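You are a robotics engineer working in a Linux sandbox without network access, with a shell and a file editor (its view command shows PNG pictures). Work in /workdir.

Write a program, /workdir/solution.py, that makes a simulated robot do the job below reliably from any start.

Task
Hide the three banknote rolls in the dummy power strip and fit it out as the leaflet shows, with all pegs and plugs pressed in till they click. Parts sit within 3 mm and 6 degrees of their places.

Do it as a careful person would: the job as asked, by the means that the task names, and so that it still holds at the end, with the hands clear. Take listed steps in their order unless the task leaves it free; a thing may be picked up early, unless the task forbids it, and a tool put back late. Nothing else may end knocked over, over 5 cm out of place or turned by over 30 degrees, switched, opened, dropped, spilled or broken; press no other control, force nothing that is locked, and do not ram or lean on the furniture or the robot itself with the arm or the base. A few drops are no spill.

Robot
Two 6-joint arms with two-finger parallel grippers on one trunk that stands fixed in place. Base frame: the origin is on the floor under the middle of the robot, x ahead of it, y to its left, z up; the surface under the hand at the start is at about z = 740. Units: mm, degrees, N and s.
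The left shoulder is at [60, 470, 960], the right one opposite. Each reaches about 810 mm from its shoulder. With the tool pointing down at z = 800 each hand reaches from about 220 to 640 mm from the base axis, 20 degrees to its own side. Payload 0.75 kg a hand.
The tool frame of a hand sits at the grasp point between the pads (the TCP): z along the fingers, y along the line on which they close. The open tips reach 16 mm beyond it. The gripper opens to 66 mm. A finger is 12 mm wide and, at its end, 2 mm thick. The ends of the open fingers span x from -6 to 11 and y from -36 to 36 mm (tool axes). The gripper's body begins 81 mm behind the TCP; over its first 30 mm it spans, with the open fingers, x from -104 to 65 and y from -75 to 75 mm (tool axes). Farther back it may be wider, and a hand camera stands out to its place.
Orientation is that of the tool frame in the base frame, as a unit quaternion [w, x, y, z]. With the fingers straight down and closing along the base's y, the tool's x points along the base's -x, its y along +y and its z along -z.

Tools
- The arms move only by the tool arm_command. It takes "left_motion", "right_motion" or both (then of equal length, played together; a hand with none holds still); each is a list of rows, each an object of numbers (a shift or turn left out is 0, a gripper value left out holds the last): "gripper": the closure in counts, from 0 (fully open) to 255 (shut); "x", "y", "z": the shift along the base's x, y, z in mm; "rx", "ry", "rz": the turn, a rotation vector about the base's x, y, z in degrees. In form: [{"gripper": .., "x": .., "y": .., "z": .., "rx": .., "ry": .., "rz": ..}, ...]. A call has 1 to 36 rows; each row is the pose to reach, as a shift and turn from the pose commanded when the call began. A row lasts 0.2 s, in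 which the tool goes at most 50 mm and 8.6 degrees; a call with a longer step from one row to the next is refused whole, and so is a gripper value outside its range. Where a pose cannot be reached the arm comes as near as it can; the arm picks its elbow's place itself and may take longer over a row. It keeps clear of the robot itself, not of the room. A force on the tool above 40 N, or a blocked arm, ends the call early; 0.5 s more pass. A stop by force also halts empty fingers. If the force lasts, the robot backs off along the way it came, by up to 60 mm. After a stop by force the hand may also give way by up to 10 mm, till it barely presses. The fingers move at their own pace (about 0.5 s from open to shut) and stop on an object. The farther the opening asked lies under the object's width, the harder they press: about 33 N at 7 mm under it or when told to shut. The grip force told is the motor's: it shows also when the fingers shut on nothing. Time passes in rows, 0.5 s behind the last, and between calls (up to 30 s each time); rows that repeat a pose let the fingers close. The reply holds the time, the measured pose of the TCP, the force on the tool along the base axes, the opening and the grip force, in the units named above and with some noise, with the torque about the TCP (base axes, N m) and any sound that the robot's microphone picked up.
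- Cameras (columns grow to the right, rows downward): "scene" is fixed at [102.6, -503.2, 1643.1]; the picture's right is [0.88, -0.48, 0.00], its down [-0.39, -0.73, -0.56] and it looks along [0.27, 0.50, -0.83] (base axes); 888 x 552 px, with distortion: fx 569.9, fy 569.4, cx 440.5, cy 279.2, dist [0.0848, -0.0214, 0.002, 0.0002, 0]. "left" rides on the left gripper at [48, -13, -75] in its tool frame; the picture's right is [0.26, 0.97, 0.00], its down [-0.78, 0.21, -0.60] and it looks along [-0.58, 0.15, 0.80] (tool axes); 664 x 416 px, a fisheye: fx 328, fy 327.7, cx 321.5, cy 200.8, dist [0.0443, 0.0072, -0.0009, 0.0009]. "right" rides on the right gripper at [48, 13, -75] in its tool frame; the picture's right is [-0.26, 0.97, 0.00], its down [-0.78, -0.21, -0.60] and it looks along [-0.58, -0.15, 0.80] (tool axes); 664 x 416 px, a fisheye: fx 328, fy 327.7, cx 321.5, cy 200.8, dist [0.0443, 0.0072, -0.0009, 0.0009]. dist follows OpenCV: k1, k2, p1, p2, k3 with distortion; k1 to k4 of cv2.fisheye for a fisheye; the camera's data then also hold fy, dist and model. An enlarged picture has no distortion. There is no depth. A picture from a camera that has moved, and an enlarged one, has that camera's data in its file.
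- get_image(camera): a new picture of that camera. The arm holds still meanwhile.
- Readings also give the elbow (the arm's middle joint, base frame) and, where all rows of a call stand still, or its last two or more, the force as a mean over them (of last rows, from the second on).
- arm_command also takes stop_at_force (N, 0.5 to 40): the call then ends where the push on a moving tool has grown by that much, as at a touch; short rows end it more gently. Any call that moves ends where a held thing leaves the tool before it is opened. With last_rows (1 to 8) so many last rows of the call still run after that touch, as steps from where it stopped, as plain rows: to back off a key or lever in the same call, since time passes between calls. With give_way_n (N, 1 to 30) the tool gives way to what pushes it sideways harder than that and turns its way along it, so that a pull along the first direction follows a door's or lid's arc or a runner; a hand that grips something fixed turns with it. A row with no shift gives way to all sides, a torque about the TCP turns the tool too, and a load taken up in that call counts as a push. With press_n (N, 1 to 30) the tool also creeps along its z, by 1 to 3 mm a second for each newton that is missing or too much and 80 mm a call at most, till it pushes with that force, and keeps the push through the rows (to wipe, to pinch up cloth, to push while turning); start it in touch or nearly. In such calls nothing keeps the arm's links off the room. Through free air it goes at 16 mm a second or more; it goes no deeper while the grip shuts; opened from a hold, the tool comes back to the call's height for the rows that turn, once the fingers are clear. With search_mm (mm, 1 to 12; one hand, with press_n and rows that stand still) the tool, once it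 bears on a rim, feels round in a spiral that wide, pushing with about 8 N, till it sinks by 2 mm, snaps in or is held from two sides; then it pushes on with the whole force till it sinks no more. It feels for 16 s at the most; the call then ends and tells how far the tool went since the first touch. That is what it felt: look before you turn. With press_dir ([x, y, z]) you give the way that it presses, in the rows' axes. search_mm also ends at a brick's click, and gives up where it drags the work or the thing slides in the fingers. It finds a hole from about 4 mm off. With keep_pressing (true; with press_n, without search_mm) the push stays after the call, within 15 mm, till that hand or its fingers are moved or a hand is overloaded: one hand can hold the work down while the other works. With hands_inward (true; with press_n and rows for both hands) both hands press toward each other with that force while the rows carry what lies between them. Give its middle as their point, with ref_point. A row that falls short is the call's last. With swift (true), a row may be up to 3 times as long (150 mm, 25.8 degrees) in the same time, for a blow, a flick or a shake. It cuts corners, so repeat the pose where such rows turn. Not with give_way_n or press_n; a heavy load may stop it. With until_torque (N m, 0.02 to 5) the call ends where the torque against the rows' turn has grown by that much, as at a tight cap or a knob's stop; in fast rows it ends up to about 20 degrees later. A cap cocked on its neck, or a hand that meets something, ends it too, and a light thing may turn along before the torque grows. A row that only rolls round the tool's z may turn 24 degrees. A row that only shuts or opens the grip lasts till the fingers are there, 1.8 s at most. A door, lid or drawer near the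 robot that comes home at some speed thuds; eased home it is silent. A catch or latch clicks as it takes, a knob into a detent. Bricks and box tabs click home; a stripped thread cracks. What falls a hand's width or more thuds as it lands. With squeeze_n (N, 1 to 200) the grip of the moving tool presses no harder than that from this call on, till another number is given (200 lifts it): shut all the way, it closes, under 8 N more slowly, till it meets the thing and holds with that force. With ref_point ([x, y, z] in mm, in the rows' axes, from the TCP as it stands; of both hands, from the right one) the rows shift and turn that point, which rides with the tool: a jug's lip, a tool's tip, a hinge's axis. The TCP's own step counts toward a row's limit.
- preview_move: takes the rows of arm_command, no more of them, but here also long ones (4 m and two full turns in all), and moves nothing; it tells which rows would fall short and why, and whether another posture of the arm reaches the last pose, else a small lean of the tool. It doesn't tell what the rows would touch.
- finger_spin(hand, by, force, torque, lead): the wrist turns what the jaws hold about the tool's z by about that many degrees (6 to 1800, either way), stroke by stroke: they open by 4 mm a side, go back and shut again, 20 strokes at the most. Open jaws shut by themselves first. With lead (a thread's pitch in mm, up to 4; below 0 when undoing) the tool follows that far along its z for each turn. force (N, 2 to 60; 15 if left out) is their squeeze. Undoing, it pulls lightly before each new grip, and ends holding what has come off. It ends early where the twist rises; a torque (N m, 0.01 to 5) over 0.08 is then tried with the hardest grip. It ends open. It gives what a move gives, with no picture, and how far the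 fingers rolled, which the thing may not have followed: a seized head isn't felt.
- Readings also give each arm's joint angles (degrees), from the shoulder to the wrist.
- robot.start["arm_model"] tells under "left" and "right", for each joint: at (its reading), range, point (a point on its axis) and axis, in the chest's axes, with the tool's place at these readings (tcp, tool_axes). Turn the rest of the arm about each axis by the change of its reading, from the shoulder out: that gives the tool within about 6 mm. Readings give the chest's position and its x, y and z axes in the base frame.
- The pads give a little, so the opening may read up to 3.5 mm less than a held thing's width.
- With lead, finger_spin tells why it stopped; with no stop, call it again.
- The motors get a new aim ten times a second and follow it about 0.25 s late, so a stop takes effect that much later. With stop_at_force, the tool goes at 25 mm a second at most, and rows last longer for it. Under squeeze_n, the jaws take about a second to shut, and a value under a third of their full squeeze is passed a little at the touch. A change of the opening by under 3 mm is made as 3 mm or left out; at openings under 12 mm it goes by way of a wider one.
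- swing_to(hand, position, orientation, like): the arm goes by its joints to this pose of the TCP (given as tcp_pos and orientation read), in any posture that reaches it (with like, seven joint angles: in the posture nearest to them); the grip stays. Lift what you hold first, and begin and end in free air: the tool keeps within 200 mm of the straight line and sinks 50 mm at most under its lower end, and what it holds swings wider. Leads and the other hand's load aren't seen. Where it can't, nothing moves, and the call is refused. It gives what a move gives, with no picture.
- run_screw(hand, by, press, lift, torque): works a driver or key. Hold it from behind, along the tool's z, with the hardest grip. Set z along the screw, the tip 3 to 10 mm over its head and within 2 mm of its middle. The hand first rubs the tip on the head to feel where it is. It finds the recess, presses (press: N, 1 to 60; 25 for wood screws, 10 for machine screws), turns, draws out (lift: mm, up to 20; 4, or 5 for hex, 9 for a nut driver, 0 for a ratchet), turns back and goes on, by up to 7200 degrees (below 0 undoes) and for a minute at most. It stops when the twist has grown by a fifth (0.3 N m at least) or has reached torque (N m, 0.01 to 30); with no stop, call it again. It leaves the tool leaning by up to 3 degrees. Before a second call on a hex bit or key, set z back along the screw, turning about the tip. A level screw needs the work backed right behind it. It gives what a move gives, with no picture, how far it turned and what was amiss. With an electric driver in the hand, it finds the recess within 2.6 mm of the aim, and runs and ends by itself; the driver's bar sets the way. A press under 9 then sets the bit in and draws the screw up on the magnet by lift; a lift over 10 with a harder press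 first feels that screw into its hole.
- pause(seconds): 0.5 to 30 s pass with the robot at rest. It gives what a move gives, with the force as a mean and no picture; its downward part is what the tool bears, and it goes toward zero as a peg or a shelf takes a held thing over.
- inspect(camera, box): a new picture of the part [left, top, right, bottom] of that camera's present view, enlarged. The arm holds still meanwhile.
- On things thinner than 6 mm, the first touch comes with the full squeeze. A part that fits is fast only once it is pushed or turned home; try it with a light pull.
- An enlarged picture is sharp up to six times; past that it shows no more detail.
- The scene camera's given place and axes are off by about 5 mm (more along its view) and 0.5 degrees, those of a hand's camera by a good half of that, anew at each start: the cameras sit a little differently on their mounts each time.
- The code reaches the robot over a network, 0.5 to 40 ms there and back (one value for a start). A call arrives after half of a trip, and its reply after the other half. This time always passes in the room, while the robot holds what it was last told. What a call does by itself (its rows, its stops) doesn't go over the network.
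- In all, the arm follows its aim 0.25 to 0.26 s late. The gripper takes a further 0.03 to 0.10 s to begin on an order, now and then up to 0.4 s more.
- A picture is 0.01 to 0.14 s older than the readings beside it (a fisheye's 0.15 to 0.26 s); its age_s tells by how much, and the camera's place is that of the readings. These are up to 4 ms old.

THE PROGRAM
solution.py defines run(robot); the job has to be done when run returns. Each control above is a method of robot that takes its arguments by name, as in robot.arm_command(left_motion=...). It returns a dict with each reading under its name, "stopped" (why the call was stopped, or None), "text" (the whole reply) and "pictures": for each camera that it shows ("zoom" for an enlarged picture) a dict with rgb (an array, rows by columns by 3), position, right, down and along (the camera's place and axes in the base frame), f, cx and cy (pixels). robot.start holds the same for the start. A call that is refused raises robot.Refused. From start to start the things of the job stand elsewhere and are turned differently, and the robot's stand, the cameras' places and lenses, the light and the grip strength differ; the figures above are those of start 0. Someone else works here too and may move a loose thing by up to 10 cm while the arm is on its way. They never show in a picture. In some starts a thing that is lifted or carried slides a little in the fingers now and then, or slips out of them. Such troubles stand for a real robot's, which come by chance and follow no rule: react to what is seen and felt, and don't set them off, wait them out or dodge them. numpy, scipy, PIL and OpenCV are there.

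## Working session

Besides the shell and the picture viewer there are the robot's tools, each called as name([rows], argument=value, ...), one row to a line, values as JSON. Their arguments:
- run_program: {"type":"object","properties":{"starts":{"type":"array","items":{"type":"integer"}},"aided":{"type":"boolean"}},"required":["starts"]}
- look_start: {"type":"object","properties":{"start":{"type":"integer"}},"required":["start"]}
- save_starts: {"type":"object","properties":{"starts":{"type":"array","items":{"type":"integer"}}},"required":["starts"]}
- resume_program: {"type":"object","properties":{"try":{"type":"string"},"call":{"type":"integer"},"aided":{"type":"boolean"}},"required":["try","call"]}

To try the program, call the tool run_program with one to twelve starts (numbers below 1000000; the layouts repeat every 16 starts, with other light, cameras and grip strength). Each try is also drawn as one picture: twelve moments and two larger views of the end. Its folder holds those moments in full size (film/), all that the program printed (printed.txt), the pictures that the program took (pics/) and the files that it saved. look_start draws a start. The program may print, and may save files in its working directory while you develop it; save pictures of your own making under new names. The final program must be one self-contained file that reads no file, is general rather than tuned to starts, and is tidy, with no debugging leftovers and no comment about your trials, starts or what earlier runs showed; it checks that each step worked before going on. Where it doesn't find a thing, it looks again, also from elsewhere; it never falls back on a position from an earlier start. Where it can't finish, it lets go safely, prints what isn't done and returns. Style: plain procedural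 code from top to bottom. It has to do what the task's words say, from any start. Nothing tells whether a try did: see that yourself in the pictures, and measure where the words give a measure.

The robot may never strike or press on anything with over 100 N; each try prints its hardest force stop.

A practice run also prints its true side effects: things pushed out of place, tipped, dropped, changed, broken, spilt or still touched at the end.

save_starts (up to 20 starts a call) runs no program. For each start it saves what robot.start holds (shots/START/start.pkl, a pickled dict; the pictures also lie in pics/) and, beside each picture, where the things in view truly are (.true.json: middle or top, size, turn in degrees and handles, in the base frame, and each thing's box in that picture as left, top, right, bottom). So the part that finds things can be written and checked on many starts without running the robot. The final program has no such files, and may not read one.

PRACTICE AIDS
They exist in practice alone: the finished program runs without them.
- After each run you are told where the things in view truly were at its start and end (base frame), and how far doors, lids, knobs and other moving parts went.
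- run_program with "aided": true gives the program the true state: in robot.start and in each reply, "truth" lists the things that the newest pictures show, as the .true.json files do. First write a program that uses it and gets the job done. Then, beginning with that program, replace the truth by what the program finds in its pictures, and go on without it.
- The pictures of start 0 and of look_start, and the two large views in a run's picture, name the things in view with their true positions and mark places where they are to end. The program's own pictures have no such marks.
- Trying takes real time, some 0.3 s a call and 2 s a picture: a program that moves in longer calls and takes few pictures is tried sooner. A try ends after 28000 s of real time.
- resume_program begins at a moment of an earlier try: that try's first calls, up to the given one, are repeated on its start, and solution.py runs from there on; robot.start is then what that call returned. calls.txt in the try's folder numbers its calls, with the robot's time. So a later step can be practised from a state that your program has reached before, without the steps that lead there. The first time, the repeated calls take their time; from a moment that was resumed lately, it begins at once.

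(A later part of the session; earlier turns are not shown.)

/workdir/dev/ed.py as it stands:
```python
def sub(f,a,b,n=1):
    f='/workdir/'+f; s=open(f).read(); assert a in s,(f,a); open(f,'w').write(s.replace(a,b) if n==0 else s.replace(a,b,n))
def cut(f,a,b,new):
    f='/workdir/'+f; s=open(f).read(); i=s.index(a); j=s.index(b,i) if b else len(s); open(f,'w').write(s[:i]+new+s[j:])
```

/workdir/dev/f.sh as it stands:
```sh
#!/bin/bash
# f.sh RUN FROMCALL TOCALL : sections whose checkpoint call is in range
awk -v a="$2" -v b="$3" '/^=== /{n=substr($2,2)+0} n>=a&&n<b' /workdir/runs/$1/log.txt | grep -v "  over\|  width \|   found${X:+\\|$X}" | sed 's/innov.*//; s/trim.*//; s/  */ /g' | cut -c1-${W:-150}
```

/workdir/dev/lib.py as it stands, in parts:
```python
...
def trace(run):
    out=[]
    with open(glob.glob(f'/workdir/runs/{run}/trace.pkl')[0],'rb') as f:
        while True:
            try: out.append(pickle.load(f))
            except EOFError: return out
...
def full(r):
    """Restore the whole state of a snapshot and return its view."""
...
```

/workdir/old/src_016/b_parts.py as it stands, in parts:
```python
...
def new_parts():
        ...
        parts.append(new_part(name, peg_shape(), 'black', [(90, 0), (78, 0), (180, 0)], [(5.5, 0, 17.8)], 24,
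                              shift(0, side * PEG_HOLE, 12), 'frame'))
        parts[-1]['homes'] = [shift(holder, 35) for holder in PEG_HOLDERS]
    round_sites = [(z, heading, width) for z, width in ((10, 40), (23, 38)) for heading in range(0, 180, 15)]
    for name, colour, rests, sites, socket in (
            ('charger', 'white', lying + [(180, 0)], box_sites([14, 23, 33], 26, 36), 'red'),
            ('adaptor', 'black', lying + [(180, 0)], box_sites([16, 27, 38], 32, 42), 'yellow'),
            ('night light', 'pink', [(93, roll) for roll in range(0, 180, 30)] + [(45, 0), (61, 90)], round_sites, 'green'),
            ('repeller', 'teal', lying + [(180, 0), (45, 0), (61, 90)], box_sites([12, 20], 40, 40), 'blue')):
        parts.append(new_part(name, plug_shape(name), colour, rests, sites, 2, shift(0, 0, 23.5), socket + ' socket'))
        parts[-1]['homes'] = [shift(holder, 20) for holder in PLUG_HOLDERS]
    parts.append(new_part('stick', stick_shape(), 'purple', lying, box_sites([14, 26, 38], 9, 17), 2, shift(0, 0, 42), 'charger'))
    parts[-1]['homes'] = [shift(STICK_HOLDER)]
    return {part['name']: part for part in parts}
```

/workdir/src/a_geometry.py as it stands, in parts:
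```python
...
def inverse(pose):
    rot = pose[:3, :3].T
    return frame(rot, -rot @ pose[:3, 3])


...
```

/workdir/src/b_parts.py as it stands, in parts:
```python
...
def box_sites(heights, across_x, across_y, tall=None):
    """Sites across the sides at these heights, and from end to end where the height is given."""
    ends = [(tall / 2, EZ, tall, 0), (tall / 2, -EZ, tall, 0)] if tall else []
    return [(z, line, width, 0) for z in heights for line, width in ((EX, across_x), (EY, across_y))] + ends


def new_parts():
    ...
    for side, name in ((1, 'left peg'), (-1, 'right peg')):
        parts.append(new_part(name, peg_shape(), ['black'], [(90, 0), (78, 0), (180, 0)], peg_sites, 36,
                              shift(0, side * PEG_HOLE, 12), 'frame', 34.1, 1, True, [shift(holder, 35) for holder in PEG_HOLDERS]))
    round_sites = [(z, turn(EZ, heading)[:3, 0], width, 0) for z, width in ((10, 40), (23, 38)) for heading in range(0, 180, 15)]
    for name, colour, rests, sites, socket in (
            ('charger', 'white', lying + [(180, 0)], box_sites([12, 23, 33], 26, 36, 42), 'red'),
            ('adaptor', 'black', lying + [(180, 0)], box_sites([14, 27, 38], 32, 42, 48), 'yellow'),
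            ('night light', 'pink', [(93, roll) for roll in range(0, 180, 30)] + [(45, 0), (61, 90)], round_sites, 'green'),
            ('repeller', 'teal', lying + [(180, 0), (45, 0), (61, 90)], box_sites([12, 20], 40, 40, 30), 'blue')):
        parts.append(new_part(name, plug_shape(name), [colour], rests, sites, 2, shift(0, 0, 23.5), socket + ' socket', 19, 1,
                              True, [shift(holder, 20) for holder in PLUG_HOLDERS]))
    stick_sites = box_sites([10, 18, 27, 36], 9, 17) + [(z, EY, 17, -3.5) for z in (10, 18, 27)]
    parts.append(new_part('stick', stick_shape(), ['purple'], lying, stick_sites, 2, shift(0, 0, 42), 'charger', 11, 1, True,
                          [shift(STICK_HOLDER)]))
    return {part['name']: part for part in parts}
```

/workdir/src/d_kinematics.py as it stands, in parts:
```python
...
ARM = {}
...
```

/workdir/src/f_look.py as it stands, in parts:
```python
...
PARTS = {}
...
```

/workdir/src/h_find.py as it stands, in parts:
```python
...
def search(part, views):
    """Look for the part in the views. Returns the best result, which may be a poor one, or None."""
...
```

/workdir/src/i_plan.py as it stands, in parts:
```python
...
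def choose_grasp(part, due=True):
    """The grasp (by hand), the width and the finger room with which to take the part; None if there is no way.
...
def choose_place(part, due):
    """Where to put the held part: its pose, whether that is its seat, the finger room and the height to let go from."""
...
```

View /workdir/dev/v.png

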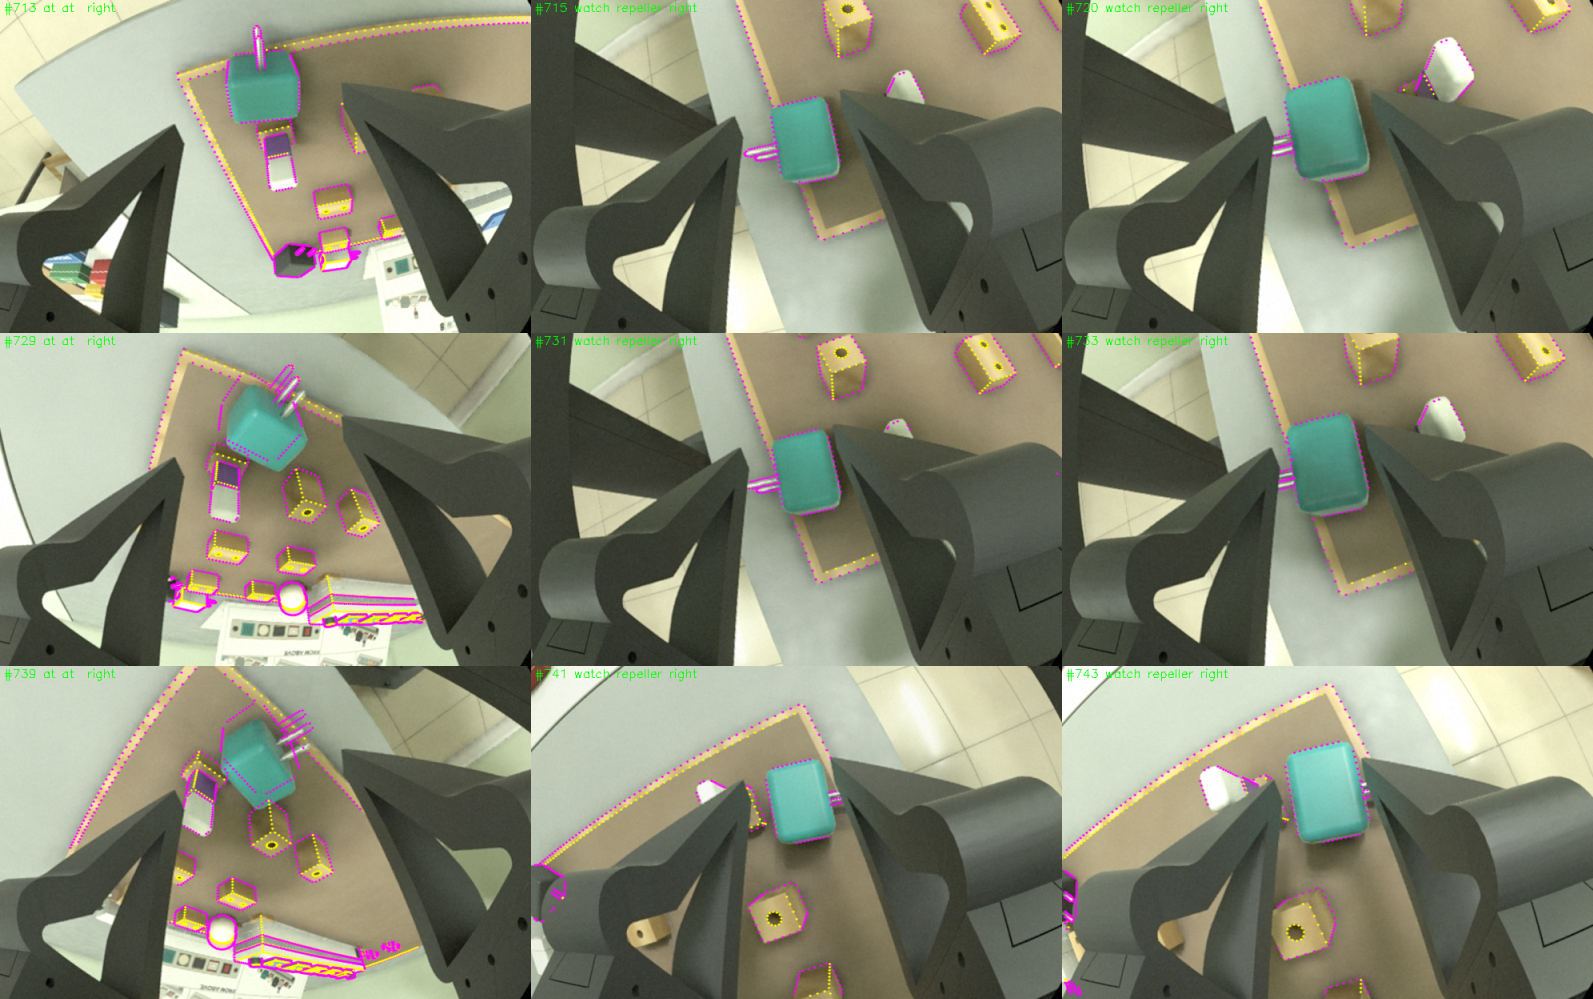

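```bash
cd /workdir/dev; cat > t22.py <<'EOF'
import glob,re,collections
for f in sorted(glob.glob('/workdir/runs/0[23]*_start*/log.txt')):
    if not re.search(r'/0(27|28|29|30|31|39)_',f): continue
    part=None; cur=None
    for l in open(f):
        if l.startswith('==='): part=' '.join(l.split('clock')[0].split()[2:]); call=l.split()[1]
        elif ' plan ' in l:
            w=l.split()[3]
            cur=(part,w) in (('repeller','30'),('charger','42'),('adaptor','48'))
            if cur: print('\n',f.split('/')[-2],call,part,re.sub(' +',' ',l.strip())[:70],end=' ')
        elif cur and ('SETBACK' in l or 'widths' in l or ' place ' in l): print('|',l.strip()[:40],end=' ')
EOF
python t22.py; echo; sed -n '/^def gripper_points/,/^def hand_points/p' ../src/g_space.py; grep -n "^PINCH" ../src/*.py; grep -n "planes" ../src/*.py | cut -c1-200
```

```text
 027_start10 #892 charger plan 4.3 8 42 [('right', ([ 0.18, 0. , -0.98]))] [ 66.61 -308.41 12.71 | widths [40.9] 42 | place False 8 0.0 3.11 
 027_start5 #928 charger plan 5.33 8 42 [('right', ([ 0.76, -0.13, -0.64]))] [ -7.38 -341.09 12 | SETBACK it is not where it was 
 027_start5 #928 charger plan 5.61 4 42 [('right', ([ 0.7 , -0.14, -0.71]))] [ -20.62 -313.77 1 | widths [42.0] 42 | place False 8 0.0 3.61 
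 028_start5 #826 charger plan 5.4 8 42 [('right', ([ 0.75, -0.14, -0.64]))] [ -7. -341.17 12.39 | widths [42.0] 42 | place False 8 0.0 3.6 
 028_start6 #706 charger plan 3.89 8 42 [('right', ([ 0.01, 0.02, -1. ]))] [ -12.47 -331.8 12.8 | widths [40.9] 42 | place False 8 0.0 2.82 
 028_start8 #890 charger plan 5.03 8 42 [('right', ([-0.04, 0.7 , -0.71]))] [ 53.54 -361.77 12. | widths [46.8] 42 | place False 8 0.0 3.45 
 028_start9 #952 charger plan 5.13 8 42 [('right', ([ 0.7 , -0.12, -0.7 ]))] [ 112.48 -302.43 4 | widths [47.7] 42 | SETBACK the fingers did not shut on it a 
 028_start9 #952 charger plan 5.66 4 42 [('right', ([ 0.71, 0.01, -0.7 ]))] [ 110.51 -305.76 4. | widths [42.2] 42 | place False 8 0.0 3.33 
 029_start16 #768 charger plan 4.91 8 42 [('right', ([-0.61, 0.35, -0.71]))] [-150.67 -93.33 12. | widths [46.1] 42 | place False 8 0.0 3.3 
 029_start17 #826 charger plan 4.95 8 42 [('left', ([ 0.71, -0.01, -0.71]))] [-149.52 -41.51 12. | widths [42.4] 42 | place False 8 0.0 3.31 
 029_start21 #985 charger plan 3.89 8 42 [('right', ([ 0. , 0.01, -1. ]))] [ -7.2 -341.47 12.7 ] | widths [41.0] 42 | place False 8 0.0 2.88 
 029_start22 #680 charger plan 3.89 8 42 [('right', ([-0. , -0.01, -1. ]))] [ -12.37 -333.1 12.7 | widths [40.9] 42 | place False 8 0.0 2.81 
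 029_start24 #743 charger plan 3.95 8 42 [('right', ([ 0.01, 0. , -1. ]))] [ 53.4 -361.72 13.05] | widths [40.9] 42 | place False 8 0.0 2.82 
 029_start25 #1195 charger plan 5.1 8 42 [('right', ([ 0.7 , -0.12, -0.71]))] [ 112.65 -302.42 4. | widths [46.6] 42 | place False 8 0.0 3.33 | SETBACK it slid in the fingers | place False 8 0.0 3.0 
 029_start26 #980 charger plan 4.23 8 42 [('right', ([ 0.18, 0.01, -0.98]))] [ 66.62 -308.31 12. | widths [41.0] 42 | place False 8 0.0 3.07 
 030_start28 #837 charger plan 5.28 4 42 [('right', ([-0.64, 0.07, -0.76]))] [ -10.04 -263.3 17. | SETBACK the fingers did not get round it 
 030_start28 #1102 repeller plan 4.69 8 30 [('right', ([ 0.05, 0.64, -0.77]))] [ -81.47 -278.03 20 | SETBACK the fingers did not get round it 
 030_start28 #1102 repeller plan 4.95 8 30 [('right', ([ 0.06, 0.7 , -0.71]))] [ -77.75 -277.38 20 | SETBACK the fingers did not get round it 
 030_start33 #1037 charger plan 5.0 8 42 [('left', ([ 0.77, -0.01, -0.64]))] [-151.21 -27.54 13.1 | widths [42.8] 42 | place False 8 0.0 3.13 
 039_start104 #788 charger plan 5.1 8 42 [('right', ([-0.04, 0.71, -0.71]))] [ 53.57 -361.59 12.9 | widths [46.9] 42 | place False 8 0.0 
 039_start105 #711 repeller plan 5.27 8 30 [('right', ([ 0.1 , 0.7 , -0.71]))] [-235.07 -361.42 19 | SETBACK the fingers did not get round it 
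 039_start105 #711 repeller plan 5.65 4 30 [('right', ([ 0.11, 0.7 , -0.71]))] [-229.6 -354.81 19. | SETBACK the fingers did not get round it 
 039_start105 #711 repeller plan 5.94 2 30 [('right', ([-0.13, -0.63, -0.77]))] [-220.88 -347.25 1 | SETBACK the fingers did not get round it 
 039_start105 #711 repeller plan 5.57 8 30 [('right', ([ 0.7 , 0.01, -0.71]))] [-148.95 -170.66 19 | SETBACK the fingers did not get round it 
 039_start105 #711 repeller plan 6.24 8 30 [('right', ([ 0.61, 0.36, -0.71]))] [-132.44 -173.31 20 | SETBACK it slipped out of the fingers 
 039_start105 #711 repeller plan 5.31 8 30 [('right', ([-0.35, 0.61, -0.71]))] [-138.47 -152.19 19 | SETBACK the fingers did not get round it | SETBACK in back off it slipped out of th 
 039_start105 #711 repeller plan 6.15 8 30 [('right', ([-0.46, 0.54, -0.71]))] [-147.18 -152.3 19. | SETBACK the fingers did not get round it | SETBACK in back off it slipped out of th 
 039_start105 #1062 charger plan 5.14 8 42 [('right', ([ 0.7 , -0.12, -0.7 ]))] [ 112.13 -302.45 4 | widths [44.5] 42 | place False 8 0.0 
 039_start105 #1178 repeller plan 6.33 8 30 [('right', ([ 0.47, -0.44, -0.76]))] [-166.9 -157.52 20 | SETBACK the fingers did not get round it | SETBACK it slipped out of the fingers 
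 039_start105 #1178 repeller plan 6.71 8 30 [('right', ([ 0.47, -0.53, -0.71]))] [-185.65 -183.48 1 | widths [30.8] 30 | place False 8 0.0 
 039_start25 #937 charger plan 5.1 8 42 [('right', ([ 0.7 , -0.13, -0.7 ]))] [ 112.3 -302.66 5.0 | widths [43.7] 42 | place False 8 0.0 
 039_start8 #693 charger plan 3.92 8 42 [('right', ([ 0., -0., -1.]))] [ 53.6 -361.78 12.96] | widths [41.0] 42 | place False 8 0.0 
def gripper_points(width, rough=False):
    finger, palm = (FINGERS[1]['corners'][:, :8].reshape(-1, 3), PALM_CORNERS) if rough else (FINGER_SKIN, PALM_SKIN)
    finger = finger + (0, width / 2, 0)
    return np.vstack([finger, finger * (1, -1, 1), palm])


def headroom(heights, poses, points):
    """For each pose, the least height of the points above the map."""
    moved = points.astype(np.float32) @ np.swapaxes(poses[..., :3, :3], -1, -2).astype(np.float32)
    moved += poses[..., None, :3, 3].astype(np.float32)
    return np.min(moved[..., 2] - heights[map_cells(moved)], -1)


def strain(hand, poses, slack=0):
    """How awkward each tool pose is for the arm; infinite where a joint passes its bounds by more than the slack."""
    q = backward(hand, inverse(stand_pose(hand)) @ poses)
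    margins = np.stack([q[..., 0] + 45, 95 - q[..., 0], q[..., 1] + 30, 69.5 - q[..., 1], 168 - q[..., 2], 165 - np.abs(q[..., 3]),
                        q[..., 4] - 14, 120 - q[..., 4], 165 - np.abs(q[..., 5]), 1.2 * (q[..., 2] - 33)], -1)
    cost = np.sum(np.square(np.clip(1 - margins / 25, 0, 1)), -1) * 0.4 + np.abs(q[..., 3]) / 600 + np.abs(q[..., 5]) / 900
    return np.where((margins.min(-1) > -slack) & (q[..., 1] < 70.3), cost + np.maximum(0, q[..., 1] - 67.5) / 2, np.inf)


def hand_points(hand):
../src/b_parts.py:192:PINCH = np.array([4.3, 0, 12])
../src/a_geometry.py:94:    return {'corners': [], 'planes': [], 'edges': [], 'outlines': [], 'faces': []}
../src/a_geometry.py:98:    sizes = {'corners': (24, 3), 'planes': (14, 4), 'edges': (14,), 'outlines': (7,), 'faces': (8,)}
../src/a_geometry.py:112:    planes = ConvexHull(corners).equations
../src/a_geometry.py:113:    repeated = np.tril(planes[:, :3] @ planes[:, :3].T > 0.99999, -1).any(1)
../src/a_geometry.py:115:    shape['planes'].append(np.resize(planes[~repeated], (14, 4)))
../src/a_geometry.py:189:    """The corners and the planes of all solids of the bodies."""
../src/a_geometry.py:191:            np.concatenate([shape['planes'] @ inverse(pose) for shape, pose in bodies]))
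../src/a_geometry.py:196:    corners, planes = solids_of(bodies)
../src/a_geometry.py:202:    slopes = (planes[j, :, :3] @ ways[i, :, None])[..., 0] + 1e-9
../src/a_geometry.py:203:    crossings = -(planes @ np.r_[eye, 1])[j] / slopes
../src/g_space.py:16:    for corners, planes in zip(*solids_of(bodies)):
../src/g_space.py:22:        for a, b, c, d in planes[planes[:, 2] > 0.3]:
../src/h_find.py:48:    corners, planes = solids_of(screens + view['screens'])
../src/h_find.py:52:    return [({'corners': corners[near], 'planes': planes[near]}, frame())], dict(view, screens=[])
../src/i_plan.py:24:            if not np.any(np.all(part['shape']['planes'] @ np.c_[points, np.ones(len(points))].T < 0, 1)):
```

```bash
cd /workdir/dev; export OMP_NUM_THREADS=1; python - <<'EOF'
from ed import *
sub('src/b_parts.py',"box_sites([12, 20], 40, 40, 30), 'blue')","box_sites([12, 20], 40, 40), 'blue')")
EOF
cat > t23.py <<'EOF'
from lib import *
def say(*a): pass
for run,call in (('039_start105',713),('039_start105',1180),('030_start28',1104),('039_start12',0),('039_start25',0),('039_start14',0),('039_start8',0)):
    T=trace(run); rs=[r for r in T if r['call']>=call and r.get('name')=='repeller']; r=rs[0]; full(r)
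    part=PARTS['repeller']; part['setbacks']=0; print(run,r['call'],[n for n,p in PARTS.items() if p['seated']][-4:])
    for k in range(5):
        t=time.time(); plan=choose_grasp(part)
        if plan is None: print('  none'); break
        (h,g),=plan['grasps'].items()
        ARM[h].update(load=part,grip=inverse(g),width=plan['width']-1)
        place=choose_place(part,True); ARM[h]['load']=None
        print('  ',h,round(plan['cost'],2),plan['width'],(part['pose']@g)[:3,2],'->','seat' if place['seat'] else place['pose'][:3,[1,2,3]].T.ravel(),round(time.time()-t,1))
        if place['seat']: break
        part['pose']=place['pose']@place['twin']
EOF
python t23.py
```

```text
039_start105 715 ['blue socket', 'frame', 'left peg', 'right peg']
   right 7.15 40 [ 0.7  -0.11 -0.71] -> [  -1.     0.     0.     0.     0.    -1.  -150.  -160.    29.7] 0.4
   left 4.32 40 [ 0.   -0.71 -0.71] -> [   1.     -0.      0.     -0.     -1.      0.   -180.    -77.06   19.7 ] 0.4
   right 1.59 40 [ 0.    0.57 -0.82] -> seat 0.5
039_start105 1183 ['right peg', 'charger', 'adaptor', 'night light']
   right 9.2 40 [ 0.07  0.07 -1.  ] -> [   0.      0.      1.     -0.     -1.      0.   -150.   -147.05   19.7 ] 0.3
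   left 7.59 40 [-0.   -0.71 -0.71] -> [   0.     1.     0.     0.     0.    -1.  -180.    50.    29.7] 0.3
   left 4.91 40 [ 0.71  0.   -0.71] -> [   0.87   -0.5     0.     -0.5    -0.87    0.   -143.53   -8.79   19.7 ] 0.4
   right 2.25 40 [ 0.25  0.43 -0.87] -> seat 0.3
030_start28 1110 ['left peg', 'right peg', 'charger', 'night light']
  none
039_start12 909 ['right peg', 'charger', 'adaptor', 'night light']
   right 1.52 40 [-0.56  0.09 -0.82] -> seat 0.4
039_start25 1022 ['right peg', 'charger', 'adaptor', 'night light']
   right 2.62 40 [-0.49  0.07 -0.87] -> seat 0.3
039_start14 1030 ['right peg', 'charger', 'adaptor', 'night light']
   right 2.38 40 [ 0.47 -0.16 -0.87] -> seat 0.3
039_start8 953 ['right peg', 'charger', 'adaptor', 'night light']
   right 1.19 40 [ 0.53 -0.46 -0.72] -> seat 0.3
```

```bash
cd /workdir/dev; grep -n "^=== " ../runs/039_start12/log.txt | tail -7 | cut -c1-60; W=170 X=" push \| grip " ./f.sh 039_start12 $(grep "^=== .*repeller" ../runs/039_start12/log.txt | head -1 | sed 's/=== #\([0-9]*\).*/\1/') 5000 | head -60
```

```text
449:=== #662 right peg clock 1136.2 cpu 116.49
511:=== #747 charger clock 1305.7 cpu 141.19
545:=== #788 night light clock 1374.5 cpu 144.62
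592:=== #855 adaptor clock 1496.5 cpu 156.98
629:=== #905 repeller clock 1579.9 cpu 160.22
840:=== #1222 stick clock 2031.7 cpu 172.76
878:=== #1277 end clock 2136.9 cpu 178.58
=== #905 repeller clock 1579.9 cpu 160.22
repeller 0 1579.9
 close repeller 0.89 1.0
 off seat [ -53.06 -170.26 -39.08 72.43 62.9 62.18] 0
 plan 1.54 8 40 [('right', ([-0.57, 0.08, -0.82]))] [ -52.13 -278.43 19.82]
 there repeller 0.87 0.92
 there repeller 1.0 0.96
 miss 0.18 [([ 0.05, -0.06, 0.14, -0.2 , -0.44, -0.1 ])]
 widths [38.8] 40
 place True 8 0.0
 SETBACK it slid in the fingers
repeller 1 1624.8
 place True 8 0.0
 settle 0 [[-0.17 0.11 0.11]] [-0.22 -0.21]
 settle 1 [[-0.02 -0.24 -0.09]] [-0.51 -0.48]
 settle 2 [[ 0.64 0.33 -0.4 ]] [-0.16 -0.99]
 settle 3 [[-0. -0. 0.57]] [-0.99 -0.12]
 settle 4 [[0.02 0.09 0.58]] [-0.94 -0.9 ]
 settle 5 [[ 0.25 -0.52 -0.01]] [ 0. -0.]
 settle 6 [[ 0.19 -0.02 -0.24]] [ 0.18 -1.35]
 settle 7 [[ 0. -0.12 0.12]] [-1.34 0.24]
 settle 8 [[ 0.11 0.08 -0.38]] [0.36 0.35]
 SETBACK it does not go into its seat
repeller 2 1765.0
 place True 8 0.0
 settle 0 [[-0.11 -0.03 0.4 ]] [-0.22 -0.21]
 settle 1 [[ 0.01 -0.38 -0.05]] [-0.5 -0.49]
 settle 2 [[-0.12 -0.01 0.23]] [-0.15 -0.99]
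 settle 3 [[ 0.37 -0.16 0.22]] [-0.99 -0.13]
 settle 4 [[0.05 0.21 0.68]] [-0.93 -0.91]
 settle 5 [[-0.55 0.07 -0.87]] [ 0. -0.]
 settle 6 [[ 0.16 -0.09 -0.22]] [ 0.19 -1.35]
 settle 7 [[-0.03 -0.08 -0.33]] [-1.34 0.23]
 settle 8 [[-1.09 -0.3 -1.01]] [0.36 0.35]
 SETBACK it does not go into its seat
 place False 8 2.73
repeller 3 1934.3
 close repeller 0.9 0.99
 off seat [-90.17 21.82 -39.19 -80.6 -47.96 48.49] 0
 plan 1.48 8 40 [('right', ([ 0.57, -0.31, -0.77]))] [-88.22 -85.97 19.74]
 there repeller 0.66 0.92
 there repeller 1.0 0.89
 miss 0.05 [([ 0.13, 0.09, 0.06, -0.39, 0.34, -0.16])]
 widths [38.8] 40
 place True 8 0.0
 settle 0 [[-0.05 -0.08 0.56]] [-0.21 -0.21]
 #1210 arm_command None ['heard: snap']
 there repeller 1.0 0.82
 off seat [ 0.43 -0.11 -0.77 -0.25 0.36 -0.01] 1
 check charger 0.96 0.77
 check adaptor 1.0 0.84
 check night light 0.93 0.75
 check repeller 0.88 0.91
=== #1222 stick clock 2031.7 cpu 172.76
stick 0 2031.7
 close stick 0.98 0.81
 off seat [-171.2 -420.55 -88.36 -0.86 0.67 1.36] 0
 plan 0.97 8 9 [('right', ([ 0. , -0.65, -0.76]))] [-170.1 -366.31 12.64]
 there stick 0.64 0.78
 there stick 0.6 0.93
```

```bash
cd /workdir; ls; ls dev dev/src old 2>/dev/null; cat dev/final.sh dev/mk.sh; wc -l dev/src/* solution.py
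```

```text
__pycache__
dev
old
pics
runs
shots
solution.py
src
start0
dev:
P.json
P2.json
a.png
a.txt
a10.py
a11.py
a12.py
a13.py
a14.py
a15.py
a16.py
a17.py
a18.py
a19.py
a20.py
a21.py
a22.py
a23.py
a24.py
a25.py
a26.py
a27.py
a28.py
a29.py
a5.py
a6.py
a7.py
a8.py
a9.py
att.sh
b.png
b.txt
boards.pkl
bundle.py
cal.py
camfit.py
camfit_005_start0.pkl
camfit_005_start14.pkl
camfit_005_start9.pkl
camfit_006_start4.pkl
cams.pkl
closes.pkl
colours.pkl
colours.py
det.py
e1.py
e10.py
e11.py
e12.py
e2.py
e3.py
e4.py
e5.py
e6.py
e7.py
e8.py
e9.py
ed.py
en.py
en.sh
exp_head.py
f.sh
final.sh
finger.pkl
fingerfit.py
gr.py
harness.py
hull.npz
hull.py
kin1.py
kin2.py
label.py
labels.pkl
lg.sh
lib.py
m0.png
m1.png
m2.png
m3.png
measure1.py
measure2.py
mk.sh
mock.py
mont.py
nl.pkl
nl0.py
ortho.py
p1.txt
p2.txt
par.sh
params.py
pc.py
pg.py
pg2.py
plan.py
plot.py
sh.py
shc.py
show.py
sv.py
sysid.py
sysid2.py
sysid3.py
sysid4.py
sysid5.py
sysid6.py
sysid7.py
t.py
t10.py
t11.py
t12.py
t13.py
t14.py
t15.py
t16.py
t17.py
t18.py
t19.py
t2.py
t20.py
t21.py
t22.py
t23.py
t3.py
t4.py
t5.py
t6.py
t7.py
t8.py
t9.py
tap.py
tr.py
unused.py
v.png
v2.png

old:
a_geometry.py
b_parts.py
c_vision.py
d_kinematics.py
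e_arms.py
f_look.py
final1.py
g_space.py
h_find.py
i_plan.py
j_handle.py
k_job.py
src_016
src_024
src_027
src_028
src_029
src_final1
#!/bin/bash
cd /workdir; cat src/[a-y]_*.py | grep -v '^ *\(say\|snapshot\|checkpoint\)(' > solution.py; python -m py_compile solution.py && wc solution.py
#!/bin/bash
cd /workdir; cat src/[a-y]_*.py dev/tap.py dev/${2:-e3}.py > solution.py; echo "LAST = '${1:-stick}'" >> solution.py; python -m py_compile solution.py
  2595 solution.py
  2595 totalwc: 'dev/src/*': No such file or directory
```

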